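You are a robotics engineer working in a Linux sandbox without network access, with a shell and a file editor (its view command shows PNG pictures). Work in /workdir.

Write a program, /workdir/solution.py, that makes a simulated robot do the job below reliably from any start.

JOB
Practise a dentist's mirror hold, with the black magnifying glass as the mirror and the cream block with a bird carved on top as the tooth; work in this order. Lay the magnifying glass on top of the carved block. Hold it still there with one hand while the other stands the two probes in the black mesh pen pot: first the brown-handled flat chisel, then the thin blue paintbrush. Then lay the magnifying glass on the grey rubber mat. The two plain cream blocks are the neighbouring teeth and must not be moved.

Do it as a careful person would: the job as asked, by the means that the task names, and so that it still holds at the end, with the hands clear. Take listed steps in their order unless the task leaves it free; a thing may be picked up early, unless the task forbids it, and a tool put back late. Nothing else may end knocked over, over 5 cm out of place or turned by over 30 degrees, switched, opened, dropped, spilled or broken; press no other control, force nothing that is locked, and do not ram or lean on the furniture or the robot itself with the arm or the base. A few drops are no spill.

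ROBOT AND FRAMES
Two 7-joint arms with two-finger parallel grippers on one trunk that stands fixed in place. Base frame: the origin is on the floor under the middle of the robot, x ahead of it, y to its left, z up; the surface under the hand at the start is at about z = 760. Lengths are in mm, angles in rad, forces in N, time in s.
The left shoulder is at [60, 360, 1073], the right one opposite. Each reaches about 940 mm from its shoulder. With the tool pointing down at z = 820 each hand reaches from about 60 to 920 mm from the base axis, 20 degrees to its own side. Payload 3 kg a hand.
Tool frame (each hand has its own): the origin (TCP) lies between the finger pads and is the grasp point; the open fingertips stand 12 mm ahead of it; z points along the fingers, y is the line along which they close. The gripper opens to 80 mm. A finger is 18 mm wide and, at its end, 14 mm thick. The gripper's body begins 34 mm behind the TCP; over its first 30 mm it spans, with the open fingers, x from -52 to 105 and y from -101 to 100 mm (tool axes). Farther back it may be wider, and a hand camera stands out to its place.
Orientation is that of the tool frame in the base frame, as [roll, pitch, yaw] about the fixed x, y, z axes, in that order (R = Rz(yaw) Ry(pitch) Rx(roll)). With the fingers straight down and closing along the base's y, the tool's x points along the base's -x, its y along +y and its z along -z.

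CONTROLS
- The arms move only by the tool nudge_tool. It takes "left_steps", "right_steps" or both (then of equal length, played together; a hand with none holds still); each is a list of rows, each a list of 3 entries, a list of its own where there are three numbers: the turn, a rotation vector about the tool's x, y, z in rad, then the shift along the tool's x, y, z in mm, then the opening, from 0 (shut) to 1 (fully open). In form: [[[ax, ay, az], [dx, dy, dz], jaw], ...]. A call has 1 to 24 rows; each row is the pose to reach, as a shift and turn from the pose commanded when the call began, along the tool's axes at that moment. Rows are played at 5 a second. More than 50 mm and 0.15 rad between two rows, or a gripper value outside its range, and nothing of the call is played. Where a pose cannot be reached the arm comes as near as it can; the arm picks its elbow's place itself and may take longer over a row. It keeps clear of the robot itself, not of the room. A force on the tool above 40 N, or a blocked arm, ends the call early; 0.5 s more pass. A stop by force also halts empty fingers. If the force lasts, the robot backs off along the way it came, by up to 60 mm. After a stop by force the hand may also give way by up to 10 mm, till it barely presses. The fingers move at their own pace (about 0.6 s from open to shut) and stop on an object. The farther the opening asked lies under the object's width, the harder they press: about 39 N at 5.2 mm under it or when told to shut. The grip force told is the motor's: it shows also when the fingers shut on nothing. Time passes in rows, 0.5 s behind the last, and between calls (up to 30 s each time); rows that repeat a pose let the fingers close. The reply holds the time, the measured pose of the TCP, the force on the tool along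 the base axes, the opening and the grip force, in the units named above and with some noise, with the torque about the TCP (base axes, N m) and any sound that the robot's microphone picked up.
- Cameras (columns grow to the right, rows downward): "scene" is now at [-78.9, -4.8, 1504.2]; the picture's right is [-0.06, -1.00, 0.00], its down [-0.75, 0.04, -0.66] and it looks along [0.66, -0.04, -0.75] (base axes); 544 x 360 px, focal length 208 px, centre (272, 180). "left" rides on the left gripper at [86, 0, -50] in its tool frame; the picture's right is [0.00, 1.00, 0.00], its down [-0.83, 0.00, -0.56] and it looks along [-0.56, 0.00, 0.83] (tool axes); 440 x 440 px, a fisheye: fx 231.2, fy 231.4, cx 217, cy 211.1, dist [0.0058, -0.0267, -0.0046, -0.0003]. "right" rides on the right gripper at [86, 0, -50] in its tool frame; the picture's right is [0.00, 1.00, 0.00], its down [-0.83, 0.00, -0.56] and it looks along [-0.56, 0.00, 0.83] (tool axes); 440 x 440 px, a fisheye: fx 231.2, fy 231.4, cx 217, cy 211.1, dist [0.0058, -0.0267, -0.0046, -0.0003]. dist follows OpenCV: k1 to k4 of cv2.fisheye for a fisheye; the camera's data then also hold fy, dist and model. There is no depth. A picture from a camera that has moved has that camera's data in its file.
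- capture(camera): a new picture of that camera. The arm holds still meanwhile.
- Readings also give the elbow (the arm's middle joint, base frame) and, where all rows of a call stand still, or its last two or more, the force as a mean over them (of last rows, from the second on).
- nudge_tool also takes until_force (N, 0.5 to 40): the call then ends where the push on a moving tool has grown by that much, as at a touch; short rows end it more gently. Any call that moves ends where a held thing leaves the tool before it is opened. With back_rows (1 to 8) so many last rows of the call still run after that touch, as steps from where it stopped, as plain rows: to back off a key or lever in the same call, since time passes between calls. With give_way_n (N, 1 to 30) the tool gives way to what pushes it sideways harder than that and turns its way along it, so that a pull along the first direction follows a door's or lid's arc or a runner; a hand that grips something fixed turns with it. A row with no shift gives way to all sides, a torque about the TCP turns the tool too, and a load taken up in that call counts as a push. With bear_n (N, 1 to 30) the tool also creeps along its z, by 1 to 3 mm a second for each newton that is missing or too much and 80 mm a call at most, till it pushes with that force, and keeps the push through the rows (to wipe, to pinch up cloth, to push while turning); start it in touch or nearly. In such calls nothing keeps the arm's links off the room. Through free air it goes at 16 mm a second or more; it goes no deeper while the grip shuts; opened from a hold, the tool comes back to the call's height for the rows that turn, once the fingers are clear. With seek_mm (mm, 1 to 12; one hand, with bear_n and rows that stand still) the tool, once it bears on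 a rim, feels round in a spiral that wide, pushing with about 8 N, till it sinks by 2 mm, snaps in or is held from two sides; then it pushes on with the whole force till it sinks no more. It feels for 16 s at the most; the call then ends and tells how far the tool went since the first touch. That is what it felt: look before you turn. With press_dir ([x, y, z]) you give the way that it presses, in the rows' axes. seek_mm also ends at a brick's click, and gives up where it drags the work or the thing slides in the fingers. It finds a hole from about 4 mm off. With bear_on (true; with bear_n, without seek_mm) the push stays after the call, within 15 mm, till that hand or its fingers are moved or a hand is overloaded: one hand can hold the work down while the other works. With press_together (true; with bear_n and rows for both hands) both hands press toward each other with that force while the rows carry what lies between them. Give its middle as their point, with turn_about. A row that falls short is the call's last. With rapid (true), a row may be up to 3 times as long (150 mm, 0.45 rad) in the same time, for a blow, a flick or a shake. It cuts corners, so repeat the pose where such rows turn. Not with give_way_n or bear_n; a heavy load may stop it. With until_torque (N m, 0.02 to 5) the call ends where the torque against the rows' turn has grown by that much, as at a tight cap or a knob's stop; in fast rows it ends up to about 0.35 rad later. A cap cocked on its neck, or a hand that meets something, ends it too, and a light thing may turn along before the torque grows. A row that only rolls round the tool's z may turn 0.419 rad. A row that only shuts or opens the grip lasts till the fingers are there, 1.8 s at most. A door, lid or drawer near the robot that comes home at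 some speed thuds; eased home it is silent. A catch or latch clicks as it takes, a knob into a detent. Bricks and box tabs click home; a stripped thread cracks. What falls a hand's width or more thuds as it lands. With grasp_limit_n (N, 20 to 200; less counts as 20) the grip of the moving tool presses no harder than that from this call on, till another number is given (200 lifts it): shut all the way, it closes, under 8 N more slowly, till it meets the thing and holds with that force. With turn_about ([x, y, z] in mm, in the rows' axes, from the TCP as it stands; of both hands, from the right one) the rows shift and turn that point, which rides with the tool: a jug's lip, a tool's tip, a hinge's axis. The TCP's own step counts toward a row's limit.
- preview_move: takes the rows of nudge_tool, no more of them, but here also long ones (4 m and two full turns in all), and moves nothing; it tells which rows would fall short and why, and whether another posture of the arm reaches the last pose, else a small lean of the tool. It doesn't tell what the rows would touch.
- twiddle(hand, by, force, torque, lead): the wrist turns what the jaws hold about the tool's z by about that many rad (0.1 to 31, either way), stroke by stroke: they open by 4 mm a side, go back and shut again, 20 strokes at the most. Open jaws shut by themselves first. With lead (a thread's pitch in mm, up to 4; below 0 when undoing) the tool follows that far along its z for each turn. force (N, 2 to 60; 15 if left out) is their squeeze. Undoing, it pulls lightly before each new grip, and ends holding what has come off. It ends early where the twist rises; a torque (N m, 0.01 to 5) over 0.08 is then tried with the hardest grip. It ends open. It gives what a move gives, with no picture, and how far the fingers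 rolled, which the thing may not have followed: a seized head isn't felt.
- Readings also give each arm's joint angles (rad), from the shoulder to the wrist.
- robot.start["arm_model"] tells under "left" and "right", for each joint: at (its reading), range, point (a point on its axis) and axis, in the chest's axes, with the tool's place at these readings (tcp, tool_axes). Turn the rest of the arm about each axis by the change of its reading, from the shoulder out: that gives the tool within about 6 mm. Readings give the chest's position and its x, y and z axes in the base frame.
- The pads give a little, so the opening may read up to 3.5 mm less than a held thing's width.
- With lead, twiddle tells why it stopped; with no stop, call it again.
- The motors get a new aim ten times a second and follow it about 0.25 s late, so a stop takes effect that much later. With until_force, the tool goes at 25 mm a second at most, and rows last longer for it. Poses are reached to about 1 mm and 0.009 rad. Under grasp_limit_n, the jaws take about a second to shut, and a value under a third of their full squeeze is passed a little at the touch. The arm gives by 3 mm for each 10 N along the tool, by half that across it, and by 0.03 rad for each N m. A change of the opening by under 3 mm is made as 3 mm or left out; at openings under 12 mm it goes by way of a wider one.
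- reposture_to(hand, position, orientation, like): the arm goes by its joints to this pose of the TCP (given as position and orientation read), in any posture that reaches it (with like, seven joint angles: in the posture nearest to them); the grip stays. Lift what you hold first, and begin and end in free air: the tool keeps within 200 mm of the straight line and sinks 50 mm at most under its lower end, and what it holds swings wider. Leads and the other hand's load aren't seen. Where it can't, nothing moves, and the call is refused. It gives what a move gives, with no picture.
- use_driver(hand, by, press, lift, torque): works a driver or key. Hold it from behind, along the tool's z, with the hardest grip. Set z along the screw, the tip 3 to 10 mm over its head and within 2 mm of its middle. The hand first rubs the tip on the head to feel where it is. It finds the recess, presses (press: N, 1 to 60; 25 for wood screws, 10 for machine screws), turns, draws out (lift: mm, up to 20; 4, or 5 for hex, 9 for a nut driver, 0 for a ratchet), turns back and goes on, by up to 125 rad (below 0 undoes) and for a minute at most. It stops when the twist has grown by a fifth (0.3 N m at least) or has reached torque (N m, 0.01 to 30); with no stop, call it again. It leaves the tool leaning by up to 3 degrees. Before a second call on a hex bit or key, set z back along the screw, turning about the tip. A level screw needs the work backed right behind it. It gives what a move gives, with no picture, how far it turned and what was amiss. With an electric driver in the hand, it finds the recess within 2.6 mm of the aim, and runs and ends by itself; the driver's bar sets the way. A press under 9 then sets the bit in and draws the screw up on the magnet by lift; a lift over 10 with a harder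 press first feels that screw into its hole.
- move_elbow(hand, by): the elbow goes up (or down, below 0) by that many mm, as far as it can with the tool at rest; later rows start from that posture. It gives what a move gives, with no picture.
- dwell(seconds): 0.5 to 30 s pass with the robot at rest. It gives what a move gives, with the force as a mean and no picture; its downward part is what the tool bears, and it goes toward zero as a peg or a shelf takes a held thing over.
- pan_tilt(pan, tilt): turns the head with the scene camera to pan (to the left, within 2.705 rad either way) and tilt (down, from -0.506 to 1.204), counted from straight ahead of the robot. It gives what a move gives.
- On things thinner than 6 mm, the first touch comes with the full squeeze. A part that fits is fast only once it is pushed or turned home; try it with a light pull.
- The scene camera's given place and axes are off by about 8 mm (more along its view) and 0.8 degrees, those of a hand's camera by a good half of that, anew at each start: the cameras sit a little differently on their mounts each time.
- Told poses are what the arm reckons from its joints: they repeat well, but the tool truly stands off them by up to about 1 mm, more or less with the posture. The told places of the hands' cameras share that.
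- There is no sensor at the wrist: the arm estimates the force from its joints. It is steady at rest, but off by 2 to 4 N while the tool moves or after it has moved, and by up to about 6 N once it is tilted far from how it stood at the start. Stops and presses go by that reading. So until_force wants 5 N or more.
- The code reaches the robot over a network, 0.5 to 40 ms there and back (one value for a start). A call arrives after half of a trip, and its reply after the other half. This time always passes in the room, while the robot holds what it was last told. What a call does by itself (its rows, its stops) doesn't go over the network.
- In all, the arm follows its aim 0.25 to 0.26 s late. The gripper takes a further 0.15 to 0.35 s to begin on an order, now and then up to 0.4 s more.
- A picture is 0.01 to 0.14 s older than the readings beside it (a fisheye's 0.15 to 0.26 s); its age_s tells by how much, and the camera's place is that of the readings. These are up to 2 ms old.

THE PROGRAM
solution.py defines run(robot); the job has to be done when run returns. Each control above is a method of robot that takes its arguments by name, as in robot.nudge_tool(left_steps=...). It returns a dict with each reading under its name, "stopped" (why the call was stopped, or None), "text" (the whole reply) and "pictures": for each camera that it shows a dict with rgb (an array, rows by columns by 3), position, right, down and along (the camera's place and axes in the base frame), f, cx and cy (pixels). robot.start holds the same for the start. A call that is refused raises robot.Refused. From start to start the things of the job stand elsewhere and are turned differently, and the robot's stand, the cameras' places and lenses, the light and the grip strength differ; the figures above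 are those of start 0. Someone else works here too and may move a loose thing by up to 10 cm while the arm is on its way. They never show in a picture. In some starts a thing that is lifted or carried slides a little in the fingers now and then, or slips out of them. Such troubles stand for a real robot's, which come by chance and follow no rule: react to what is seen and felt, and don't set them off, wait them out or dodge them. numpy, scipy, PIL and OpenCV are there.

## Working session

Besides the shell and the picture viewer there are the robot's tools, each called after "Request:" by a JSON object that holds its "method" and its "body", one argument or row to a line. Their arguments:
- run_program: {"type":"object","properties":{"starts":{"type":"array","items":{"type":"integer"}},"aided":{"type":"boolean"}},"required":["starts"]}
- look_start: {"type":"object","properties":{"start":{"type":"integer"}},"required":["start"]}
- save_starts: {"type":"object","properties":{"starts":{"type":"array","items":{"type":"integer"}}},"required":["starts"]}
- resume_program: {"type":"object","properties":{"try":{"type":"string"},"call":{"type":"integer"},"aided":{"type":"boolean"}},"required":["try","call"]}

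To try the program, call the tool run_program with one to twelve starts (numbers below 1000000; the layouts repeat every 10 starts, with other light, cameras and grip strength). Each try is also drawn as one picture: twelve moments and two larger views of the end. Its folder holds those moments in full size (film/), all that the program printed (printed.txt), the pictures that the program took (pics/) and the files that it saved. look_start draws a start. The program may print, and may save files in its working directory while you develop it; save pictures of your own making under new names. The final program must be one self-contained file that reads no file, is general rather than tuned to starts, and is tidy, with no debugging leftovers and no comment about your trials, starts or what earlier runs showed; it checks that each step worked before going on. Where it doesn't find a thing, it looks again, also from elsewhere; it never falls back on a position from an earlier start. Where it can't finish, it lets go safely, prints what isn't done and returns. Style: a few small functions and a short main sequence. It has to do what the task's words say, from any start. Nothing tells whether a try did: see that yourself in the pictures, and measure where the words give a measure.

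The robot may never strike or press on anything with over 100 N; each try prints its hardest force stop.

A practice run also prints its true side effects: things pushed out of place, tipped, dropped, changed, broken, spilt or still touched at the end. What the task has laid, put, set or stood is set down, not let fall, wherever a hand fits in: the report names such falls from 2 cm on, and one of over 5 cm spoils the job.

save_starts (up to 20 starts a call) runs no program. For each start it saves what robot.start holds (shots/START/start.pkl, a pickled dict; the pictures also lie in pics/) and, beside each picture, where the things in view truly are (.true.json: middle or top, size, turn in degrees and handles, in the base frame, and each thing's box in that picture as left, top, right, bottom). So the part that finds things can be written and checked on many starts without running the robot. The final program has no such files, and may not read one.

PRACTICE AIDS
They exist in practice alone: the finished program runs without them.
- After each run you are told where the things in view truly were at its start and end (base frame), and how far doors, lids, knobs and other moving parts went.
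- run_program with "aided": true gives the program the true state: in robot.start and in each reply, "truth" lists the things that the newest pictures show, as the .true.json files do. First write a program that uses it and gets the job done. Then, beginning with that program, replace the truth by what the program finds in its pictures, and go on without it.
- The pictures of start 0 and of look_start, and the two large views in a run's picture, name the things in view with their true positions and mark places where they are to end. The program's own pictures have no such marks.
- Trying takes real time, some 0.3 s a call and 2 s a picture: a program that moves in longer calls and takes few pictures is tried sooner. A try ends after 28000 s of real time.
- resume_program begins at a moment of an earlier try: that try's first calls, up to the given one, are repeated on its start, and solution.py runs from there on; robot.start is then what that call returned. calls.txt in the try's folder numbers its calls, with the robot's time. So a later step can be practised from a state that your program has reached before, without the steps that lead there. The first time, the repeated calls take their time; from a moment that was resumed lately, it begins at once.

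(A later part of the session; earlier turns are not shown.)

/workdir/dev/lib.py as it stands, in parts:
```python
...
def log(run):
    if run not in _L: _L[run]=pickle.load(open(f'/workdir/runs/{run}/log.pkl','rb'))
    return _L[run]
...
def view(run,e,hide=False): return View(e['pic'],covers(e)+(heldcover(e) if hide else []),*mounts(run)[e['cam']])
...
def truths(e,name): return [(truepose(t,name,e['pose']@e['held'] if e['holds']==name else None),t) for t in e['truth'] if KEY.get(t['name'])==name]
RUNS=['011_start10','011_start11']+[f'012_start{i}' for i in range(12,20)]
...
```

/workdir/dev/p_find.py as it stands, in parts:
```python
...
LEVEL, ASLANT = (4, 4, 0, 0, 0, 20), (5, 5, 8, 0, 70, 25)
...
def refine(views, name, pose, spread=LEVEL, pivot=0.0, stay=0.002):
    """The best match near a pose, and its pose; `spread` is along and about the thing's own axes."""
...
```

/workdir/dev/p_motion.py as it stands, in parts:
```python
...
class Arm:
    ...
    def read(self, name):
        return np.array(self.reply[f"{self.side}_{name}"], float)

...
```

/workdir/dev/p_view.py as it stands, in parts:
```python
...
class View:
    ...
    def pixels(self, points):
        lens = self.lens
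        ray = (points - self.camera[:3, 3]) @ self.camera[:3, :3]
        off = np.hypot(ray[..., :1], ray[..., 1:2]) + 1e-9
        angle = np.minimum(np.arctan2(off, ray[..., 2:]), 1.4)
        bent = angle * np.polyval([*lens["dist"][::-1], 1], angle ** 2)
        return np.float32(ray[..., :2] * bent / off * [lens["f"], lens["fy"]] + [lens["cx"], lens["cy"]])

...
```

```bash
cd /workdir; cat dev/p_find.py
```

```text
# Finding things

# A paint is a colour, told against that of the desk, and how much a step in each of its three parts counts.
PAINTS = {"black": (-0.17, 0.5, -0.01, 5.5, 7.5, 40), "mesh": (-0.23, 0.56, 0.01, 4.5, 5, 13),
          "brown": (0.25, 0.08, 0.06, 4.2, 5.5, 40), "blade": (-0.8, 0.33, 0.05, 1.9, 5.5, 18),
          "steel": (1.4, 0.3, 0, 3, 1.7, 4), "blue": (0, 1.1, 0.02, 2.4, 3.8, 20), "hair": (0.15, -0.4, -0.05, 3.5, 7, 11),
          "grey": (-0.05, 0.6, -0.02, 5, 5.5, 20), "cream": (1, 0.1, 0.03, 3, 3, 7)}


def edge(point, tangent, paint, radius=0.0, depth=99.0):
    """A narrow and a wide pair of probes across the edge that lies `radius` beside the point."""
    return [[*point, *tangent, radius, depth, gap, *PAINTS[paint]] for gap in (1.5, 4)]


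def rod(xs, radii, paint, count):
    """Both flanks of a round part that lies along x."""
    return [row for x in np.linspace(xs[0], xs[-1], count) for side in (1, -1) for radius in [np.interp(x, xs, radii)]
            for row in edge((x, 0, 0), (side, 0, 0), paint, radius, radius)]


def end(x, side, paint):
    """Where a part ends toward +x (side 1) or -x (side -1)."""
    return 2 * edge((x, 0, 0), (0, -side, 0), paint)


def hoop(x, z, radius, paint, count, wall=0.0):
    """The edge of a level disc, or both edges of a ring with so thick a wall."""
    return [row for a in np.arange(count) * 2 * np.pi / count for side in ((1, -1) if wall else (1,))
            for row in edge((x + radius * np.cos(a), radius * np.sin(a), z), (side * np.sin(a), -side * np.cos(a), 0),
                            paint, wall / 2, wall / 2 or 99)]


def square(half, z, paint):
    return [row for c, s in ((1, 0), (0, 1), (-1, 0), (0, -1)) for k in (-0.85, -0.3, 0.3, 0.85)
            for row in edge((half * (c - k * s), half * (s + k * c), z), (s, -c, 0), paint)]


OUTLINES = {name: np.array(rows, float) for name, rows in {
    "glass": rod((-85, -65, -45, -15, 8), (10, 11.3, 10.3, 7.5, 8.3), "black", 9) + end(-95, -1, "black")
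             + hoop(53.5, 0, 38.5, "black", 10, 6),
    "chisel": rod((-68, -50, 20, 28), (10, 11, 11, 9.5), "brown", 7) + end(-75, -1, "brown") + end(33, 1, "brown")
              + rod((48, 62), (6, 6), "blade", 2) + end(66, 1, "blade") + rod((70, 70), (6, 6), "steel", 1) + end(75, 1, "steel"),
    "brush": rod((-107, -50, 20, 50), (1.9, 3.6, 4.8, 4.2), "blue", 9) + end(-112, -1, "blue") + end(54, 1, "blue")
             + rod((60, 80), (3.5, 2.8), "steel", 2) + rod((92, 102), (3.2, 2.6), "hair", 2) + end(86, -1, "hair"),
    "pot": hoop(0, -46, 36, "mesh", 16) + hoop(0, 46, 39, "mesh", 12, 4),
    "mat": square(75, 1, "grey"),
    "tooth": square(45, 30, "cream") + square(45, -27, "cream")}.items()}
TURNS = {"glass": range(0, 360, 5), "chisel": range(0, 360, 5), "brush": range(0, 360, 3),
         "pot": [0], "mat": range(-45, 45, 5), "tooth": range(-45, 45, 5)}
Sighting = namedtuple("Sighting", "score pose")
LEVEL, ASLANT = (4, 4, 0, 0, 0, 20), (5, 5, 8, 0, 70, 25)
SNUG, LOOSE = (0.7, 0.7, 0.7, 0, 4, 4), (3, 0.7, 0.7, 0, 80, 4)
SURE = 0.5


def probes(outline, poses, eye):
    """Where the outline's inner and outer probes lie for each pose, as seen from the eye."""
    turn = poses[:, :3, :3].transpose(0, 2, 1)
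    points = outline[:, 0:3] @ turn + poses[:, None, :3, 3]
    across = np.cross(outline[:, 3:6] @ turn, points - eye)
    across /= np.linalg.norm(across, axis=2, keepdims=True)
    radius, depth = outline[:, 6:7], outline[:, 7:8]
    gap = outline[:, 8:9] * np.linalg.norm(points - eye, axis=2, keepdims=True) / 230
    return points + across * (radius - np.minimum(gap, depth)), points + across * (radius + gap)


def unlike(one, two, weights):
    return np.sqrt((((one - two) * weights) ** 2).sum(-1))


def match(views, name, poses):
    """How well the views show a thing at each pose, from -1 to 1: sharp edges with its own paint inside."""
    outline = OUTLINES[name]
    paint, weights = outline[:, 9:12], outline[:, 12:]
    total, seen = 0, 0.25 * len(outline)
    for view in views:
        inner, outer = (view.colours(side) for side in probes(outline, poses, view.camera[:3, 3]))
        contrast = np.minimum(unlike(outer, paint, weights) + 1.3 * unlike(inner, outer, weights), 7)
        votes = np.tanh(1 + contrast - 2 * unlike(inner, paint, weights))
        say = min(1, (380 / np.linalg.norm(poses[0, :3, 3] - view.camera[:3, 3])) ** 4)
        total, seen = total + say * np.nansum(votes, 1), seen + say * np.isfinite(votes).sum(1)
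    return total / seen


def scan(view, name, starts, reach, count=20, step=3, rim=141):
    """The likeliest poses among the starts, each shifted over a level window."""
    outline, middle, size, layers = OUTLINES[name], starts[0, :2, 3], 2 * reach // step, {}

    def layer(point, paint):
        key = round(point[2] / 5) * 5, *paint
        if key not in layers:
            colours = view.colours(level_grid(middle, (reach + rim,) * 2, step, key[0]))
            layers[key] = np.int16(127 * np.minimum(unlike(np.nan_to_num(colours), paint[:3], paint[3:]), 4.5))
        x, y = np.clip(np.round((point[:2] - middle + rim) / step), 0, 2 * rim // step).astype(int)
        return layers[key][y:y + size, x:x + size]

    scores = np.zeros((len(starts), size, size), np.int16)
    for score, inner, outer in zip(scores, *probes(outline, starts, starts[0, :3, 3] + [1, 0, 400])):
        for a, b, paint in zip(inner, outer, outline[:, 9:].tolist()):
            score += cv2.subtract(layer(b, paint), layer(a, paint), dtype=cv2.CV_8S)
    best, found = scores.max(0), []
    for _ in range(count):
        y, x = np.unravel_index(best.argmax(), best.shape)
        found.append(turned(x * step - reach, y * step - reach, 0) @ starts[scores[:, y, x].argmax()])
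        cv2.circle(best, (int(x), int(y)), 6, -9999, -1)
    return found


def refine(views, name, pose, spread=LEVEL, pivot=0.0, stay=0.002):
    """The best match near a pose, and its pose; `spread` is along and about the thing's own axes."""
    random = np.random.default_rng(0)
    steps = np.vstack([np.zeros(6), random.normal(size=(140, 6))])
    for _ in range(7):
        poses = pose @ turned(pivot, 0, 0) @ shifted(steps * spread) @ turned(-pivot, 0, 0)
        scores = match(views, name, poses) - stay * steps ** 2 @ np.sign(spread)
        best = steps[np.argsort(-scores)[:10]]
        steps = np.vstack([best, best[:3].mean(0) + random.normal(size=(50, 10)) @ (best - best.mean(0)) / 2.5])
    pose = poses[scores.argmax()]
    beside = match(views, name, np.array([pose @ turned(x, y, 0) for x, y in product((-18, 18), repeat=2)]))
    return Sighting(scores.max() - max(beside.mean(), 0), pose)


def spun(name, pose):
    """The pose, turned about the upright through its middle in all ways that look different."""
    return np.array([turned(*pose[:3, 3], yaw) @ turned(*-pose[:3, 3]) @ pose for yaw in TURNS[name]])


def sightings(views, name, windows, count, spread=LEVEL):
    """The best few sightings in (view, starts, reach) windows, the best first."""
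    poses = [pose for view, starts, reach in windows for pose in scan(view, name, starts, reach)]
    poses.sort(key=lambda pose: -match(views, name, pose[None])[0])
    return sorted((refine(views, name, pose, spread) for pose in poses[:count]), key=lambda seen: -seen.score)


def on_desk(views, name, count):
    windows = [(view, spun(name, turned(*view.spot, DESK + HALF[name][2])), 240) for view in views]
    return sightings(views, name, windows, count)


def carved(views, pose):
    """Whether the top of a block is rough."""
    tops = [view.colours(place(pose, level_grid((0, 0), (32, 32), 1.5, 31)))[..., 0] for view in views]
    roughness = [np.std(top - cv2.GaussianBlur(top, (0, 0), 4)) for top in tops if np.isfinite(top).all()]
    return bool(roughness) and np.median(roughness) > 0.022


def standing(name, x, y, z, yaw, dip):
    """A probe with its foot on the floor of a pot whose middle is at x, y, z."""
    foot = FOOT[name]
    return turned(x, y, z - 46, yaw, foot * dip) @ turned(-foot * HALF[name][0], 0, 0)


def anywhere(views, name, things):
    """The likeliest sighting of a thing, on the desk, on the tooth, in the pot or aslant; nearness counts for it."""
    found = [refine(views, name, things[name])] + on_desk(views, name, 12)[:4]
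    if name == "glass":
        starts = spun(name, raised(frame(things["tooth"][:3, 3]), 38.5))
        found += sightings(views, name, [(view, starts, 75) for view in views], 4)[:1]
    if name in FOOT:
        found += [Sighting(score - 0.1, pose) for score, pose in (refine(views, name, seen.pose, ASLANT) for seen in found)
                  if place(pose, SHAPES[name])[:, 2].min() > DESK - 8]
    if name in ("chisel", "brush"):
        starts = np.array([standing(name, *things["pot"][:3, 3], yaw, dip) for dip in range(80, 50, -5) for yaw in range(0, 360, 10)])
        score, pose = sightings(views, name, [(view, starts, 36) for view in views], 6, ASLANT)[0]
        found.append(Sighting(score + 0.1, pose))
    found = [Sighting(score + 0.15 * np.exp(-np.linalg.norm((pose - things[name])[:2, 3]) / 120), pose)
             for score, pose in found if name != "tooth" or carved(views, pose)]
    return max(found + [Sighting(-1, things[name])], key=lambda seen: seen.score)


def tracked(view, name, pose):
    """Where one view shows a thing that was last seen at this pose."""
    near, far = refine([view], name, pose), sightings([view], name, [(view, spun(name, pose), 105)], 3)[0]
    return far if far.score > near.score + 0.15 else near


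def in_hand(view, name, tool, held):
    """How a thing sits between the fingers, which let it slide and pivot; as before unless the view clearly differs."""
    same = refine([view], name, tool @ held, SNUG)
    slid = refine([view], name, tool @ held, LOOSE, -held[:3, 3] @ held[:3, 0], 0.01)
    clear = slid.score > max(same.score + (0.14 if name == "glass" else 0.05), 0.2)
    return np.linalg.inv(tool) @ slid.pose if clear else held
```

```bash
cd /workdir; cat dev/p_job.py; cat dev/p_truth.py
```

```text
# The job

Grasp = namedtuple("Grasp", "places leans skews camera opening")
GRASPS = {"glass": Grasp((-3, -12), (10, 0, 20, -10, -20, -28), (0, -12, 12), (0, 2), 46),
          "hold": Grasp((-66, -56), (10, 20, 0, -10), (0,), (0, 3), 54),
          "chisel": Grasp((-52, -60, -46), (25, 33, 41, 15, 5), (0, -12, 12, -24, 24), (4, 0), 50),
          "brush": Grasp((46, 33, 18), (25, 33, 15, 5, -5), (0, -12, 12, -24, 24), (4, 0), 40)}
LOOKOUTS = (((430, 170, 310), -63, -11), ((650, 190, 300), -25, -18), ((560, 250, 240), 0, -40),
            ((440, 400, 320), 46, -29), ((470, 380, 340), 0, -14))


def lookout(arm, index):
    (x, y, height), heading, lean = LOOKOUTS[index]
    return hand_pose((x, arm.sign * y, DESK + height), arm.sign * heading, lean)


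def grasps(pose, name, style):
    """(cost, tool pose, where the fingers will turn the thing to) for the ways of gripping a lying thing."""
    options = []
    for along, side, lean, skew in product(style.places, (1, -1), style.leans, style.skews):
        tool = hand_pose(place(pose, [along, 0, 0]), yaw_of(pose) + skew + 90 - 90 * side * FOOT[name], side * lean)
        underside = tool[2, 3] - HALF[name][2]
        tips = DESK + 0.7 if underside < DESK + 1 else underside + 2.5
        cost = abs(along - style.places[0]) / 12 + ((lean - style.leans[0]) / 15) ** 2 + (skew / 16) ** 2
        options.append((cost + style.camera[side < 0], raised(tool, tips - place(tool, fingers(0)[0])[:, 2].min()),
                        turned(along, 0, 0, skew) @ turned(-along, 0, 0)))
    return options


def berths(name, target, pose):
    """(cost, pose) for the ways in which a thing may come to rest on or in its target, or else on the desk."""
    x, y, z = pose[:3, 3]
    if target == "tooth":
        return [(abs(yaw - 90) / 25, turned(x, y, z + 38.5, yaw) @ turned(-27, 0, 0)) for yaw in range(30, 151, 15)]
    if target == "mat":
        return [(3 - 3 * np.cos((yaw + 40) * DEG), turned(x, y, z + 10.5, yaw) @ turned(-9, 0, 0))
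                for yaw in yaw_of(pose) + 45 + 90 * np.arange(4)]
    if target == "pot":
        feet = [(0, 0)] if name == "chisel" else tube(20, (0, 0))[:62:8, :2]
        return [(cost, standing(name, x + dx, y + dy, z, yaw, dip))
                for (dx, dy), yaw, (cost, dip) in product(feet, range(0, 360, 20), ((0, 78), (1.5, 86)))]
    return [(np.hypot(ahead - x, side - y) / 100 + abs(turn) / 100, turned(ahead, side, DESK + HALF[name][2], yaw_of(pose) + turn))
            for ahead, side, turn in product((360, 410), (-120, -50, 20, 50, 120), range(-60, 61, 30))]


class Job:
    """What is known about the desk, and the steps that are carried out on it."""

    def __init__(self, robot):
        readings = dict(robot.start)
        self.left, self.right = Arm(robot, "left", readings), Arm(robot, "right", readings)
        self.things, self.neighbours, self.bystanders = {}, [], np.empty((0, 3))
        self.random = np.random.default_rng(0)

    def other(self, arm):
        return self.right if arm is self.left else self.left

    def obstacles(self, *but):
        shapes = [place(pose, SHAPES[name]) for name, pose in self.things.items() if name not in but]
        return np.vstack([np.empty((0, 3))] + shapes + [place(pose, SHAPES["tooth"]) for pose in self.neighbours])

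    def plan(self, arm, options, skip, onto=None, opening=80, vary=0.0):
        """The cheapest option whose pose is clear of everything and within reach, and the way to a place over it."""
        body, tree, doubtful = arm.body(opening), cKDTree(self.obstacles(skip)), cKDTree(self.bystanders)
        everything = cKDTree(np.vstack([self.obstacles(skip, onto), place(self.other(arm).pose, PALM)]))

        def nearest(tree, points, limit=30):
            return min(tree.query(points, distance_upper_bound=limit)[0].min(), limit)

        def aloft(pose):
            pose = raised(pose, max(0, DESK + 105 - place(pose, body)[:, 2].min()))
            while nearest(tree, place(pose, body), 40) < 40:
                pose = raised(pose, 12)
            return pose

        def hover(pose):
            out = pose[:2, 3] - arm.points[0, :2]
            return aloft(turned(*out * 0.7 * max(0, 320 / np.linalg.norm(out) - 1), 0) @ pose)

        def risk(pose):
            points = np.vstack([place(raised(pose, height), body) for height in (0, 40, 80)])
            gap = min(nearest(everything, points), place(pose, PALM)[:, 2].min() - DESK + 8)
            return ((30 - gap) / 8) ** 2 + ((30 - nearest(doubtful, place(pose, PALM))) / 16) ** 2 if gap > 6 else np.inf

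        costs = [option[0] + risk(option[1]) for option in options] + self.random.uniform(0, vary, len(options))
        best = [k for k in np.argsort(costs)[:120] if np.isfinite(costs[k])]
        if best:
            hovers = np.array([hover(options[k][1]) for k in best])
            joints, totals = arm.postures(np.array([options[k][1] for k in best]), hovers, self.other(arm))
            totals += np.repeat(costs[best], 3)
            for n in [n for n in np.argsort(totals)[:24] if np.isfinite(totals[n])]:
                option = options[best[n // 3]]
                route = [aloft(pose) for pose in arm.sweep(joints[n])] + [hovers[n // 3]]
                if arm.can(route + [raised(option[1], 35), option[1]]):
                    return option, route
        raise Unreachable(f"the {arm.side} hand finds no clear pose within its reach")

    def go(self, arm, options, skip, **wishes):
        """Travels to a place over the best option; None if the arm was stopped on its way."""
        option, route = self.plan(arm, options, skip, **wishes)
        return option if arm.move(*route) else None

    def park(self, arm):
        with suppress(Unreachable):
            self.go(arm, [(0, lookout(arm, -1))], arm.holds)

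    def view(self, arm):
        """A new view from the hand, with what it holds measured and then left out."""
        view = View(*arm.picture(), arm.mount, arm.cast)
        if arm.holds:
            arm.held, shape = in_hand(view, arm.holds, arm.pose, arm.held), SHAPES[arm.holds]
            view.hide(np.array_split(place(arm.pose @ arm.held, shape[np.argsort(shape[:, 0])]), 3))
        return view

    def survey(self):
        """Looks the desk over with both hands, which also shows how their cameras sit, and finds the things."""
        views = []
        for arm in (self.left, self.right):
            pictures = []
            for index in range(len(LOOKOUTS)):
                arm.move(lookout(arm, index), pace=45)
                pictures.append(arm.picture())
            raw = [View(*picture) for picture in pictures]
            arm.mount, arm.cast = mount_error(raw), desk_colour(raw)
            views += [View(*picture, arm.mount, arm.cast) for picture in pictures]
        found = {name: on_desk(views, name, 40 if name == "tooth" else 20) for name in SHAPES}
        self.neighbours = [pose for score, pose in found["tooth"] if score > SURE and not carved(views, pose)]
        self.bystanders = bystanders(views)
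        found["tooth"].sort(key=lambda seen: seen.score < SURE or not carved(views, seen.pose))
        self.things = {name: seen[0].pose for name, seen in found.items()}
        for name, (score, pose) in ((name, seen[0]) for name, seen in found.items()):
            if score < SURE or name == "tooth" and not carved(views, pose):
                arm = self.left if pose[1, 3] > 0 else self.right
                self.seek(arm, name)
                self.park(arm)

    def seek(self, arm, name):
        """Finds a thing from above, looking first where it is expected and then farther afield."""
        spot, views = self.things[name][:2, 3], []
        spots = sorted(product((400, 620), arm.sign * np.array([-120, 130, 400])), key=lambda p: np.hypot(*p - spot))
        for attempt in range(12):
            wish, options = (20, 130)[attempt % 2], []
            for heading, back, height in product(range(0, 360, 30), (20, 130, 220), (240, 320)):
                eye = place(turned(*spot, DESK + height, heading), [-back, 0, 0])
                options.append((abs(back - wish) / 25 + height / 50,
                                hand_pose(eye, heading, np.arctan2(back, height) / DEG - 28) @ turned(-86, 0, 50)))
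            with suppress(Unreachable):
                self.go(arm, options, arm.holds, vary=attempt / 2)
            views = views[-1:] + [self.view(arm)]
            if attempt:
                score, pose = anywhere(views, name, self.things)
                near = np.hypot(*pose[:2, 3] - spot) < 130
                if score > SURE and near:
                    pot = tracked(views[-1], "pot", self.things["pot"])
                    self.things.update({"pot": pot.pose} if pot.score > SURE else {}, **{name: pose})
                    return
                spot = pose[:2, 3] if score > SURE - 0.1 and not near else np.array(spots[(attempt - 1) % len(spots)])
        raise Failed(f"the {name} is not to be found")

    def take(self, arm, name, style, vary):
        """Grips a thing, looking again on the way down; False if it was not where it had been seen."""
        seen = self.things[name]
        under = "tooth" if seen[2, 3] > DESK + 60 else "mat"
        option = self.go(arm, grasps(seen, name, style), name, onto=under, opening=style.opening, vary=vary)
        if not option:
            return False
        grasp = np.linalg.inv(seen) @ option[1]
        for height in (40, 6):
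            score, pose = tracked(self.view(arm), name, self.things[name])
            if score < 0.22:
                return False
            self.things[name], goal = pose, raised(pose @ grasp, height)
            arm.opening = style.opening if height < 40 else 80
            if apart(pose, seen) > 15 or not (arm.move(goal) if height == 40 else arm.lower(goal) < 4):
                return False
        if refine([self.view(arm)], name, pose).score < 0.1 or arm.lower(pose @ grasp, 1.5) > 4:
            return False
        arm.grip(0)
        if not HALF[name][2] < arm.read("gripper_width") < 3.2 * HALF[name][2]:
            arm.grip(style.opening)
            return False
        arm.holds, arm.held = name, np.linalg.inv(arm.pose) @ pose @ option[2]
        arm.held[1, 3] = 0
        return True

    def put(self, arm, target, vary):
        """Sets the held thing down on its target and lets go; False if either has shifted or something is in the way."""
        name, held = arm.holds, arm.held
        options = [(cost, pose @ np.linalg.inv(held), pose) for cost, pose in berths(name, target, self.things[target or name])]
        option = self.go(arm, options, name, opening=GRASPS[name].opening, vary=vary, onto=target != "pot" and target)
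        if not option:
            return False
        for height in (110, 60, 10) if target == "pot" else (30, 8):
            view = self.view(arm)
            if apart(arm.held, held) > 15 or target and refine([view], target, self.things[target]).score < -0.12:
                return False
            goal = option[2] @ np.linalg.inv(arm.held)
            if arm.lower(raised(goal, height)) > 2:
                break
        else:
            arm.lower(raised(goal, -7), 1.5)
        if arm.pose[2, 3] > goal[2, 3] + (25 if target == "pot" else 10):
            return False
        self.things[name] = arm.pose @ arm.held
        arm.let_go()
        return True

    def pick(self, arm, name, style, vary):
        """Grips a thing, or else backs off, finds it anew and returns False."""
        if self.take(arm, name, style, vary):
            return True
        arm.move(raised(arm.pose, 40))
        arm.grip(80)
        self.seek(arm, name)
        return False

    def carry(self, arm, target):
        arm.move(raised(arm.pose, 30), raised(arm.pose, 60), pace=20)
        self.view(arm)
        for attempt in range(6):
            if self.put(arm, target, attempt):
                return
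            arm.move(raised(arm.pose, 30))
            if target:
                self.seek(arm, target)
        raise Failed(f"the {arm.holds} could not be set down")

    def bring(self, arm, name, target):
        """Brings a thing to its target, or to a free place, and does so again until it is seen to rest there."""
        for attempt in range(14):
            if target and self.rests(name, target):
                return
            if not self.pick(arm, name, GRASPS[name], attempt / 3):
                continue
            try:
                self.carry(arm, target)
                if not target:
                    return self.seek(arm, name)
            except Dropped:
                self.things[name] = turned(*(arm.pose @ arm.held)[:2, 3], DESK + HALF[name][2])
                arm.grip(80)
            self.seek(arm, name)
        raise Failed(f"the {name} does not come to rest where it should")

    def rests(self, name, target):
        pose = np.linalg.inv(self.things[target]) @ self.things[name]
        if target == "pot":
            return abs(pose[2, 0]) > 0.6 and np.hypot(*place(pose, [FOOT[name] * HALF[name][0], 0, 0])[:2]) < 50
        x, y, z = place(pose, [15, 0, 0])
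        return max(abs(x), abs(y)) < {"tooth": 30, "mat": 40}[target] and z > HALF[target][2] and abs(pose[2, 0]) < 0.2

    def gather(self):
        """Where the hand that is to handle a thing cannot grip it, has the other lay it nearer the middle."""
        for arm, name in ((self.left, "brush"), (self.left, "chisel"), (self.right, "glass")):
            try:
                self.plan(arm, grasps(self.things[name], name, GRASPS[name]), name, opening=GRASPS[name].opening)
            except Unreachable:
                self.bring(self.other(arm), name, None)
                self.park(self.other(arm))

    def hold(self):
        """Lays the glass on the tooth and takes it by the end of its handle, which leaves the left hand room."""
        for attempt in range(6):
            self.bring(self.right, "glass", "tooth")
            if self.pick(self.right, "glass", GRASPS["hold"], attempt / 3):
                return
        raise Failed("the glass could not be held on the tooth")

    def stand(self, name):
        self.bring(self.left, name, "pot")
        if self.right.read("gripper_width") < HALF["glass"][2]:
            raise Failed("the right hand has lost hold of the glass")

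    def finish(self):
        self.park(self.left)
        self.right.let_go()
        self.bring(self.right, "glass", "mat")
        self.park(self.right)

    def give_up(self):
        """Sets down whatever is still held and takes the hands away."""
        for arm in (self.left, self.right):
            with suppress(Failed, arm.robot.Refused):
                if arm.holds and apart(arm.pose @ arm.held, self.things[arm.holds]) > 15:
                    self.put(arm, None, 0)
            with suppress(Failed, arm.robot.Refused):
                if arm.holds and apart(arm.pose @ arm.held, self.things[arm.holds]) > 15:
                    arm.lower(raised(arm.pose, DESK - place(arm.pose, arm.body(0))[:, 2].min()))
            with suppress(Failed, arm.robot.Refused):
                arm.let_go()
                self.park(arm)


def run(robot):
    job = Job(robot)
    steps = [("find the things", job.survey),
             ("get them within reach", job.gather),
             ("lay the magnifying glass on the carved block and hold it", job.hold),
             ("stand the chisel in the pot", lambda: job.stand("chisel")),
             ("stand the paintbrush in the pot", lambda: job.stand("brush")),
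             ("lay the magnifying glass on the mat", job.finish)]
    for index, (_, step) in enumerate(steps):
        try:
            step()
        except (Failed, robot.Refused) as trouble:
            print(f"Stopped, as {trouble}. Not done:", "; ".join(text for text, _ in steps[index:]))
            return job.give_up()
    print("The job is done.")

import pickle,sys,time
KEY={'magnifying glass':'glass','carved bird block':'tooth','flat chisel':'chisel','pen pot':'pot','art brush':'brush','rubber carving mat':'mat','plain basswood block':'block'}
LOG=[]; STATE={}; _print=print; _F=open('dbg.txt','w')
def dbg(*a): _print(*a,file=_F,flush=True)
def _err(name,P):
    for e in LOG[::-1][:10]:
        t=[t for t in e['truth'] if KEY.get(t['name'])==name]
        if t: return 'err %s yaw %.0f'%((P[:3,3]-t[0]['centre']).round(),(yaw_of(P)-t[0]['yaw']+(45 if name in('tooth','mat') else 180))%(90 if name in('tooth','mat') else 360)-(45 if name in('tooth','mat') else 180))
    return ''
_picture=Arm.picture
def picture(arm):
    class Spy:
        def __getattr__(s,k): return getattr(STATE['robot'],k)
        def capture(s,camera): STATE['r']=STATE['robot'].capture(camera=camera); return STATE['r']
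    arm.robot=Spy(); pic,parts=_picture(arm); arm.robot=STATE['robot']; j=STATE['job']
    f=sys._getframe(1); st=[]
    while f:
        n=f.f_code.co_name; l=f.f_locals
        if n in('take','put','carry','seek','survey'):
            h={'seek':(250,330)[min(1,l.get('attempt',0))],'take':0 if 'pose' in l and arm.opening<80 else l.get('height','')}.get(n,l.get('height',''))
            st.append(n+':'+str(l.get('name',arm.holds))+':'+str(l.get('target',''))+':'+str(h))
        f=f.f_back
    LOG.append(dict(tag=st[0] if st else '',cam=arm.side,pic=pic,truth=STATE['r'].get('truth',[]),pose=arm.pose,width=float(arm.read('gripper_width')),holds=arm.holds,held=arm.held,things=dict(j.things),time=arm.reply['time']))
    return pic,parts
Arm.picture=picture
_play=Arm.play
def play(arm,poses,**o):
    try: ok=_play(arm,poses,**o)
    except Dropped as e: dbg('   DROPPED',e,arm.reply['time'],arm.pose[:3,3].round()); raise
    if not ok:
        if 'as much as was asked' in str(arm.reply['stopped']): dbg('   touch %.1f above'%(arm.pose[2,3]-poses[-1][2,3]))
        else: dbg('   !! stop',arm.side,arm.reply['time'],str(arm.reply['stopped'])[:110],'reach' if 'out of reach' in arm.reply['text'] else '',arm.pose[:3,3].round())
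    return ok
Arm.play=play
def traced(name):
    f=getattr(Job,name)
    def g(s,arm,*a,**k):
        n=arm.holds or a[0]; r=f(s,arm,*a,**k); n=a[0] if name!='put' else n
        dbg(name,arm.side,n,[x for x in a[:1] if name=='put'],r,'t',arm.reply['time'],'w',arm.read('gripper_width'),'#%d'%(len(LOG)-1),s.things[n][:3,3].round(),_err(n,s.things[n]) if name!='put' else ''); return r
    setattr(Job,name,g)
traced('take'); traced('put'); traced('seek')
_plan=Job.plan
def plan(s,arm,options,skip,onto=None,opening=80,vary=0.):
    o,route=_plan(s,arm,options,skip,onto,opening,vary)
    if len(o)>2: dbg('   plan cost %.1f gap %.1f by %.0f heading %.0f'%(o[0],cKDTree(s.obstacles(skip,onto)).query(place(o[1],arm.body(opening)))[0].min(),cKDTree(s.bystanders).query(place(o[1],PALM))[0].min(),yaw_of(o[1]@turned(0,0,0,0,180))))
    return o,route
Job.plan=plan
def spy(name):
    f=globals()[name]
    def g(*a,**k):
        r=f(*a,**k)
        if name=='in_hand':
            if r is not a[3]: dbg('   slid',a[1],'#%d'%(len(LOG)-1),(np.linalg.inv(a[3])@r)[:3,3].round(1),round(apart(r,a[3]),1),_err(a[1],a[2]@r))
        elif name=='on_desk':
            if len(a[0])>3: dbg('   survey',a[1],'%.2f'%r[0].score,'next %.2f'%max([x.score for x in r if np.linalg.norm((x.pose-r[0].pose)[:2,3])>30]+[-1]),_err(a[1],r[0].pose))
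        elif name=='anywhere' or a[1]!='pot': dbg('   '+name,a[1],'%.2f'%r.score,r.pose[:3,3].round(),_err(a[1],r.pose))
        return r
    globals()[name]=g
for n in('in_hand','anywhere','tracked','on_desk'): spy(n)
_init=Job.__init__
def init(s,robot): _init(s,robot); STATE.update(robot=robot,job=s)
Job.__init__=init
_run=run
def run(robot):
    try: _run(robot)
    finally:
        dbg('neighbours',[p[:2,3].round().tolist() for p in STATE['job'].neighbours],'cpu %.0f'%time.process_time())
        pickle.dump(LOG,open('log.pkl','wb'))
```

```bash
cd /workdir; cat dev/lib.py dev/ev2.py dev/ev3.py dev/tune.py; ls runs; nproc; ls runs/013*/ | head -30
```

```text
import sys,pickle,re,time,glob,os
for f in ('p_motion','p_view','p_find','p_job'): exec(open(f'/workdir/dev/{f}.py').read())
sys.path.insert(0,'/workdir/dev'); from mont import mont
KEY={'magnifying glass':'glass','carved bird block':'tooth','flat chisel':'chisel','pen pot':'pot','art brush':'brush','rubber carving mat':'mat','plain basswood block':'block'}
_L={}
def log(run):
    if run not in _L: _L[run]=pickle.load(open(f'/workdir/runs/{run}/log.pkl','rb'))
    return _L[run]
def covers(e):
    return [place(e['pose'],p) for p in [*fingers(e['width'])] + [box((-22, 22), (y, y + 26), (-70, -35)) for y in range(-104, 104, 26)]]
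def heldcover(e):
    if not e['holds']: return []
    t=truths(e,e['holds']); P=t[0][0] if t else e['pose']@e['held']; S=SHAPES[e['holds']]
    return [place(P,p) for p in np.array_split(S[np.argsort(S[:,0])],3)]
_M={}
def mounts(run):
    f=f'/workdir/runs/{run}/mounts.pkl'
    if run not in _M:
        if not os.path.exists(f):
            pickle.dump({cam:calib([View(e['pic'],covers(e)) for e in log(run) if e['cam']==cam and e['tag'].startswith('survey')]) for cam in ('left','right')},open(f,'wb'))
        _M[run]=pickle.load(open(f,'rb'))
    return _M[run]
def calib(V): return mount_error(V),desk_colour(V)
def view(run,e,hide=False): return View(e['pic'],covers(e)+(heldcover(e) if hide else []),*mounts(run)[e['cam']])
def truepose(t,name,near=None):
    H=t['foot_top_z'][1]-t['foot_top_z'][0]; L,_,d=t['size']; dip=0
    if name=='glass': dip=min(t['tilt'],180-t['tilt'])
    elif name in('chisel','brush') and H>d+2.5:
        a=np.arange(0,80,.5); dip=t['tilt'] if name=='chisel' and abs(L*np.sin(t['tilt']*DEG)+.6*d*np.cos(t['tilt']*DEG)-H)<9 else a[np.argmin(np.abs(L*np.sin(a*DEG)+d*np.cos(a*DEG)*(1-.7*np.sin(a*DEG))-H))]
        if name=='brush' and abs(t['tilt']-dip)<9 and dip>60: dip=t['tilt']
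    C=[turned(*t['centre'],t['yaw'],s*dip) for s in (1,-1)]
    if near is None or dip>45: return C[name=='brush']
    return min(C,key=lambda c:np.abs(c[:3,0]-near[:3,0]).sum())
def truths(e,name): return [(truepose(t,name,e['pose']@e['held'] if e['holds']==name else None),t) for t in e['truth'] if KEY.get(t['name'])==name]
RUNS=['011_start10','011_start11']+[f'012_start{i}' for i in range(12,20)]
def draw(run,e,items=(),text=''):
    v=view(run,e); im=np.ascontiguousarray((255*(e['pic']['rgb'][:,:,::-1]/255.)**.75).astype('uint8'))
    for name,P,col in items:
        for x,y in v.pixels(probes(OUTLINES[name][::2],P[None],v.camera[:3,3])[1])[0]:
            if 0<=x<439 and 0<=y<439: im[round(y),round(x)]=col; im[int(y),int(x)+1]=col
    im=np.ascontiguousarray(im[::-1,::-1]); cv2.putText(im,run[-7:]+' '+e['tag']+' '+text,(3,14),0,.42,(0,255,255),1); return im
exec(open('/workdir/dev/lib.py').read())
def err(name,P,Ts):
    out=[(999,0)]
    for T in Ts:
        a=yaw_of(P)-yaw_of(T); per=dict(pot=1e-6,mat=90,tooth=90).get(name,360)
        out.append((np.linalg.norm((P-T)[:2,3]),abs((a+per/2)%per-per/2)))
    return min(out)
def alltruth(L,name):
    D={}
    for e in L:
        for T,t in truths(e,name): D[tuple((np.array(t['centre'])/30).round())]=T
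    return list(D.values())
if __name__=='__main__':
  for r in RUNS[int(sys.argv[1])::2]:
    L=[e for e in log(r) if e['tag'].startswith('survey')]; V=[view(r,e) for e in L]; out=[]; t0=time.time()
    for n in('glass','chisel','brush','pot','mat','tooth'):
        Ts=alltruth(L,n)+(alltruth(L,'block') if n=='tooth' else [])
        S=on_desk(V,n,20); bad=max([s.score for s in S if err(n,s.pose,Ts)[0]>25]+[-1])
        if n!='tooth': out.append('%s %.2f/%.2f e%.1f,%.1f'%(n,S[0].score,bad,*err(n,S[0].pose,Ts)))
        else:
            K=[]
            for s in S:
                if all(np.linalg.norm((s.pose-k.pose)[:2,3])>80 for k in K): K.append(s)
            out.append('blocks bad %.2f '%bad+' '.join('%.2f e%.0f c%d%s'%(s.score,err(n,s.pose,Ts)[0],carved(V,s.pose),'*'*int(err(n,s.pose,alltruth(L,'tooth'))[0]<20)) for s in K[:3]))
    print(r[-2:],'%.0fs'%(time.time()-t0),' | '.join(out),flush=True)
exec(open('/workdir/dev/ev2.py').read().split("if __name__")[0])
import warnings; warnings.simplefilter('ignore')
pc=lambda a,q:np.percentile(a,q).round(2).tolist()
def vis(v,n,T): return np.isfinite(v.colours(probes(OUTLINES[n],T[None],v.camera[:3,3])[0])[...,0]).mean()
def looks():
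    R={}; rng=np.random.default_rng(1); W=[]
    for r in RUNS:
        for i,e in enumerate(log(r)):
            k,n,tg,h=(e['tag'].split(':')+['']*3)[:4]
            if k=='put' and tg!='None': n=tg
            elif k!='take': continue
            tr=truths(e,n)
            if not tr: continue
            T=tr[0][0]; v=view(r,e,True)
            s,P=tracked(v,n,T@shifted(rng.normal(size=6)*[2,2,0,0,0,10]))
            a=rng.uniform(0,6.28); F=turned(60*np.cos(a),60*np.sin(a),0)@T
            fake=refine([v],n,F).score
            if k=='put' or h=='0': s,P=refine([v],n,T)
            R.setdefault((k,n,h if k=='put' else h+('T' if T[2,3]>800 else '')),[]).append((s,*err(n,P,[T]),fake,vis(v,n,T),r,i,P))
    for k,a in R.items():
        b=np.array([x[:5] for x in a]); print(k,len(a),'score',pc(b[:,0],[0,10,50]),'err',pc(b[:,1],[50,90,100]),pc(b[:,2],[50,100]),'fake',pc(b[:,3],[20,50,80,100]),'vis',pc(b[:,4],[0,50]))
        x=min(a,key=lambda x:x[0]-x[1]/50); W.append((x[0]-x[1]/50,k,x))
    W.sort(key=lambda w:w[0]); mont([draw(x[5],log(x[5])[x[6]],[(k[1],x[7],(0,255,0))],'%.2f e%.0f'%x[:2]) for _,k,x in W if k[1]!='pot'][:8],'v/a.png',4,1,flip=False)
def hands():
    R={}; rng=np.random.default_rng(1); W=[]
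    for r in RUNS:
        for i,e in enumerate(log(r)):
            n=e['holds']
            if not n or not truths(e,n) or re.search('None|seek|:-',e['tag']): continue
            T=truths(e,n)[0][0]; v=view(r,e); H=np.linalg.inv(e['pose'])@T; H[1,3]=0
            H=H@turned(0,0,0) ; p=-H[:3,3]@H[:3,0]; foot=[GRASPS[n].toward*HALF[n][0],0,0]
            row=[]
            for d in ((0,0),(rng.choice([-3,3]),-FOOT[n]*12)):
                H2=H@turned(p,0,0,0,d[1])@turned(d[0]-p,0,0)
                P=e['pose']@in_hand(v,n,e['pose'],H2); s=apart(P,e['pose']@H2); row+=[s,np.linalg.norm(place(P,foot)-place(T,foot))]
            R.setdefault((n,e['tag'].split(':',2)[2]),[]).append((*row,r,i,P))
    for k,a in R.items():
        b=np.array([x[:4] for x in a]); print(k,len(a),'change',pc(b[:,0],[50,80,100]),'footerr',pc(b[:,1],[50,90,100]),'perturbed',pc(b[:,3],[50,90,100]))
        x=max(a,key=lambda x:x[1]); W.append((x[1],k,x))
    W.sort(key=lambda w:-w[0]); mont([draw(x[4],log(x[4])[x[5]],[(k[0],x[6],(0,255,0))],'%.2f e%.0f'%x[:2]) for _,k,x in W][:8],'v/b.png',4,1,flip=False)
def seeks():
    for r in RUNS:
        L=log(r); out=['(no chisel: %.2f %.0f)'%(lambda x:(x[0],x[1][2,3]))(anywhere([view(r,L[k]) for k in (1,3)],'chisel',{**L[8]['things'],'chisel':L[8]['things']['pot']}))]
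        for i,e in enumerate(L):
            if not re.match('seek.*330',e['tag']): continue
            n=e['tag'].split(':')[1]; tr=truths(e,n) or truths(L[i-1],n)
            if not tr: continue
            T=tr[0][0]; V=[view(r,x,True) for x in L[i-1:i+1]]; s,P=anywhere(V,n,e['things'])
            if n in('chisel','brush') and abs(T[2,0])>.5 and n=='chisel': out.append('(no brush: %.2f %.0f)'%(lambda x:(x[0],x[1][2,3]))(anywhere(V,'brush',{**e['things'],'brush':e['things']['pot']})))
            out.append('%s z%.0f %.2f e%.0f/%.0f'%(n[0],T[2,3],s,np.linalg.norm((P-T)[:3,3]),np.arccos(min(1,P[:3,0]@T[:3,0]))/DEG))
        print(r[-2:],' | '.join(out),flush=True)
for f in sys.argv[1:]: globals()[f]()
exec(open('/workdir/dev/ev2.py').read().split("if __name__")[0])
from scipy.optimize import minimize
import warnings; warnings.simplefilter('ignore')
def trs(e,name): return truths(e,name)+(truths(e,'block') if name=='tooth' else [])
def gather(name):
    C=[]; O=OUTLINES[name]; SV=[]
    for r in RUNS:
        Ts0=alltruth(log(r)[:8],name)+(alltruth(log(r),'block') if name=='tooth' else [])
        for i,e in enumerate(log(r)):
            tr=trs(e,name); eye=e['pic']['position']; v=None
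            if e['tag'].startswith('survey'): v=view(r,e); SV.append((v,Ts0))
            for T,t in tr:
                d=eye-T[:3,3]; steep=d[2]/np.linalg.norm(d); dist=np.linalg.norm(d)
                if e['holds']==name: kind='hand' if not re.match('put.*pot:(60|10|-6)',e['tag']) else None
                elif name in('chisel','brush') and abs(T[2,0])>.5: kind='pot' if e['tag'].startswith('seek') else None
                elif name=='glass' and T[2,3]>800: kind='tooth' if steep>.45 else None
                elif name=='glass' and t['foot_top_z'][0]>761.5: kind='mat' if steep>.45 else None
                elif name=='tooth' and t['name'][0]=='c' and any(x[0][2,3]>800 for x in truths(e,'glass')) and e['holds']!='glass': kind=None
                else: kind='desk' if steep>.55 and abs(T[2,0])<.05 else None
                if not kind or dist>520: continue
                v=v or view(r,e,e['holds']!=name)
                if np.isfinite(v.colours(probes(O,T[None],eye)[0])[...,0]).mean()<(.4 if kind=='hand' else .65): continue
                C.append(dict(r=r,i=i,kind=kind,T=T,Ts=[x[0] for x in tr],dist=dist,steep=steep,v=v))
    return C,SV
def cols(v,O,P):
    a,b=probes(O,P,v.camera[:3,3]); return np.stack([v.colours(a),v.colours(b)],2)
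def total(X,Q,cap):
    i,o=X[...,0,:],X[...,1,:]; p,w=Q[:,:3],Q[:,3:6]
    c=np.tanh(1+np.minimum(unlike(o,p,w)+1.3*unlike(i,o,w),cap)-2*unlike(i,p,w)); return np.nansum(c,-1)/(np.isfinite(c).sum(-1)+.25*c.shape[-1])
def tune(name,cap,rounds,C,SV,N,O0):
    global match
    O=OUTLINES[name]=O0.copy(); keys=[k for k in PAINTS if (np.abs(O[:,9:15]-PAINTS[k][:6]).max(1)<1e-9).any()]
    idx=np.array([[k for k,q in enumerate(keys) if np.abs(row[9:15]-PAINTS[q][:6]).max()<1e-9][0] for row in O])
    unit=np.array([.3,.3,.05,2,3,10]); x0=np.array([PAINTS[k] for k in keys])/unit; x=x0.copy()
    rng=np.random.default_rng(0); w=np.array([1. if c['kind']=='desk' else .6 for c in C])
    def m(views,name,poses): return total(cols(views[0],O,poses),(x*unit)[idx].astype('f4'),cap)
    match=m; Miss=[[] for c in C]
    for rd in range(rounds+1):
        O[:,9:15]=(x*unit)[idx]; bad=[]; Pos=[]; sv=[]
        for v,Ts in SV:
            if rd<rounds and rng.random()<.5: continue
            F=[refine([v],name,p) for p in scan(v,name,spun(name,turned(*v.spot,DESK+HALF[name][2])),240,3)]
            F=[f for f in F if err(name,f.pose,Ts)[0]>25 and f.pose[0,3]>200]; N+=[cols(v,O,f.pose[None])[0] for f in F]; sv.append(max([f.score for f in F]+[0]))
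        for c,ms in zip(C,Miss):
            Pos.append(cols(c['v'],O,refine([c['v']],name,c['T'],(1,1,1,0,8 if c['kind'] in('hand','pot') else 0,4),0,.01)[1][None])[0])
            st=rng.normal(size=(200,6))*[5,5,0,0,0,30*(name!='pot')]; st=st[np.linalg.norm(st*[1,1,0,0,0,.13],axis=1)>5.5]; P=c['T']@shifted(st)
            ms+=list(cols(c['v'],O,P[np.argsort(-m([c['v']],name,P))[:2]]))
            if c['kind']!='desk' or rd<rounds and rng.random()<.6: continue
            T=c['T']; cand=[refine([c['v']],name,p) for p in scan(c['v'],name,spun(name,turned(T[0,3]+31,T[1,3]-17,DESK+HALF[name][2])),150,4)]
            F=[(s,p) for s,p in cand if max(err(name,p,c['Ts']))>15]
            G=[(s,*err(name,p,c['Ts'])) for s,p in cand if max(err(name,p,c['Ts']))<=15]
            N+=[cols(c['v'],O,p[None])[0] for s,p in F]
            bad.append((max([s for s,p in F]+[0]),*max(G+[(-1,np.nan,np.nan)])))
        b=np.array(bad); Pos=np.array(Pos); M=np.array(Miss)
        if rd==rounds: break
        Neg=np.array(N); Neg=Neg[np.argsort(-total(Neg,(x*unit)[idx],cap)+rng.normal(size=len(Neg))*.1)[:300]]
        def loss(y):
            Q=(y.reshape(x.shape)*unit)[idx].astype('f4'); sp=total(Pos,Q,cap); sn=total(Neg,Q,cap); sm=total(M,Q,cap).max(1)
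            return (w*(np.logaddexp(0,(.42-sp)/.07)+.7*np.logaddexp(0,(sm-sp+.05)/.05))).sum()/w.sum()+np.logaddexp(0,(sn-.34)/.07).mean()*1.5+.003*((y-x0.ravel())**2).sum()
        R=minimize(loss,x.ravel(),method='L-BFGS-B',options=dict(maxiter=20,eps=2e-3)); x=R.x.reshape(x.shape)
    sp=total(Pos,(x*unit)[idx],cap); K=np.array([c['kind'] for c in C])
    print(name,cap,'loss %.2f'%R.fun,'n',len(b),'true',np.percentile(b[:,1],[5,25,50]).round(2),'false',np.percentile(b[:,0],[50,90,100]).round(2),'survey false',np.percentile(sv,[90,100]).round(2),'wrong',(b[:,0]>b[:,1]).sum(),'nf',(b[:,1]==-1).sum(),'err',np.nanpercentile(b[:,2],[50,95]).round(1),np.nanpercentile(b[:,3],[50,95]).round(1),{k:np.percentile(sp[K==k],[10,50]).round(2).tolist() for k in set(K.tolist())-{'desk'}},flush=True)
    print('    ',*[(k,np.round(q,2).tolist()) for k,q in zip(keys,x*unit)],flush=True)
if __name__=='__main__':
    for name in sys.argv[2:]:
        C,SV=gather(name); N=[]; O0=OUTLINES[name].copy()
        for cap in sys.argv[1].split(','): tune(name,float(cap),2,C,SV,N,O0)
002_start0
003_start1
004_start0
005_start0
006_start0
006_start1
006_start2
006_start3
007_start3
008_start4
008_start5
008_start6
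008_start7
008_start8
008_start9
009_start8
010_start16
011_start10
011_start11
012_start12
012_start13
012_start14
012_start15
012_start16
012_start17
012_start18
012_start19
013_start20
013_start21
2
runs/013_start20/:
calls.txt
film
film.png
log.pkl
mounts.pkl
pics
printed.txt
solution.py

runs/013_start21/:
calls.txt
film
film.png
log.pkl
pics
printed.txt
solution.py
```

```bash
cd /workdir; sed -i "s/^RUNS=.*/RUNS=['011_start10','011_start11']+[f'012_start{i}' for i in range(12,20)]+['013_start20','013_start21']/" dev/lib.py; cat dev/mont.py; cat > /tmp/a.py <<'E'
exec(open('/workdir/dev/lib.py').read())
ims=[]
for r in RUNS:
    for i,e in enumerate(log(r)):
        if not e['tag'].startswith('seek:chisel'): continue
        tr=truths(e,'chisel')
        if not tr or abs(tr[0][0][2,0])<.5: continue
        T,t=tr[0]; v=view(r,e); s,P=refine([v],'chisel',T,ASLANT)
        c=v.pixels(T[None,:3,3])[0]; x,y=int(c[0]),int(c[1])
        im=(255*(e['pic']['rgb'][:,:,::-1]/255.)**.75).astype('uint8'); im=np.pad(im,((70,70),(70,70),(0,0)))[max(y,0):max(y,0)+140,max(x,0):max(x,0)+140]
        if im.shape[:2]!=(140,140): continue
        im=cv2.resize(im[::-1,::-1].copy(),(240,240),interpolation=cv2.INTER_CUBIC); cv2.putText(im,'%s #%d %.2f t%.0f'%(r[-2:],i,s,t['tilt']),(3,14),0,.45,(0,255,255),1); ims.append(im)
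print(len(ims)); ims+=[ims[0]*0]*(-len(ims)%7)
cv2.imwrite('v/a.png',np.vstack([np.hstack(ims[k:k+7]) for k in range(0,len(ims),7)]))
E
python /tmp/a.py
```

```text
import sys, cv2, numpy as np
def mont(paths, out, cols=3, scale=1.5, flip=True):
    ims=[]
    for p in paths:
        im=cv2.imread(p) if isinstance(p,str) else p
        if flip and im.shape[0]==440 and im.shape[1]==440: im=im[::-1,::-1]
        im=cv2.resize(im,None,fx=scale,fy=scale,interpolation=cv2.INTER_CUBIC)
        if isinstance(p,str): cv2.putText(im,p.split('/')[-1],(5,20),0,.6,(0,255,255),1)
        ims.append(im)
    H=max(i.shape[0] for i in ims);W=max(i.shape[1] for i in ims)
    rows=(len(ims)+cols-1)//cols
    M=np.zeros((rows*H,cols*W,3),np.uint8)
    for k,i in enumerate(ims): M[k//cols*H:k//cols*H+i.shape[0],k%cols*W:k%cols*W+i.shape[1]]=i
    cv2.imwrite(out,M)
if __name__=='__main__':
    mont(sys.argv[4:],sys.argv[1],int(sys.argv[2]),float(sys.argv[3]))
29
```

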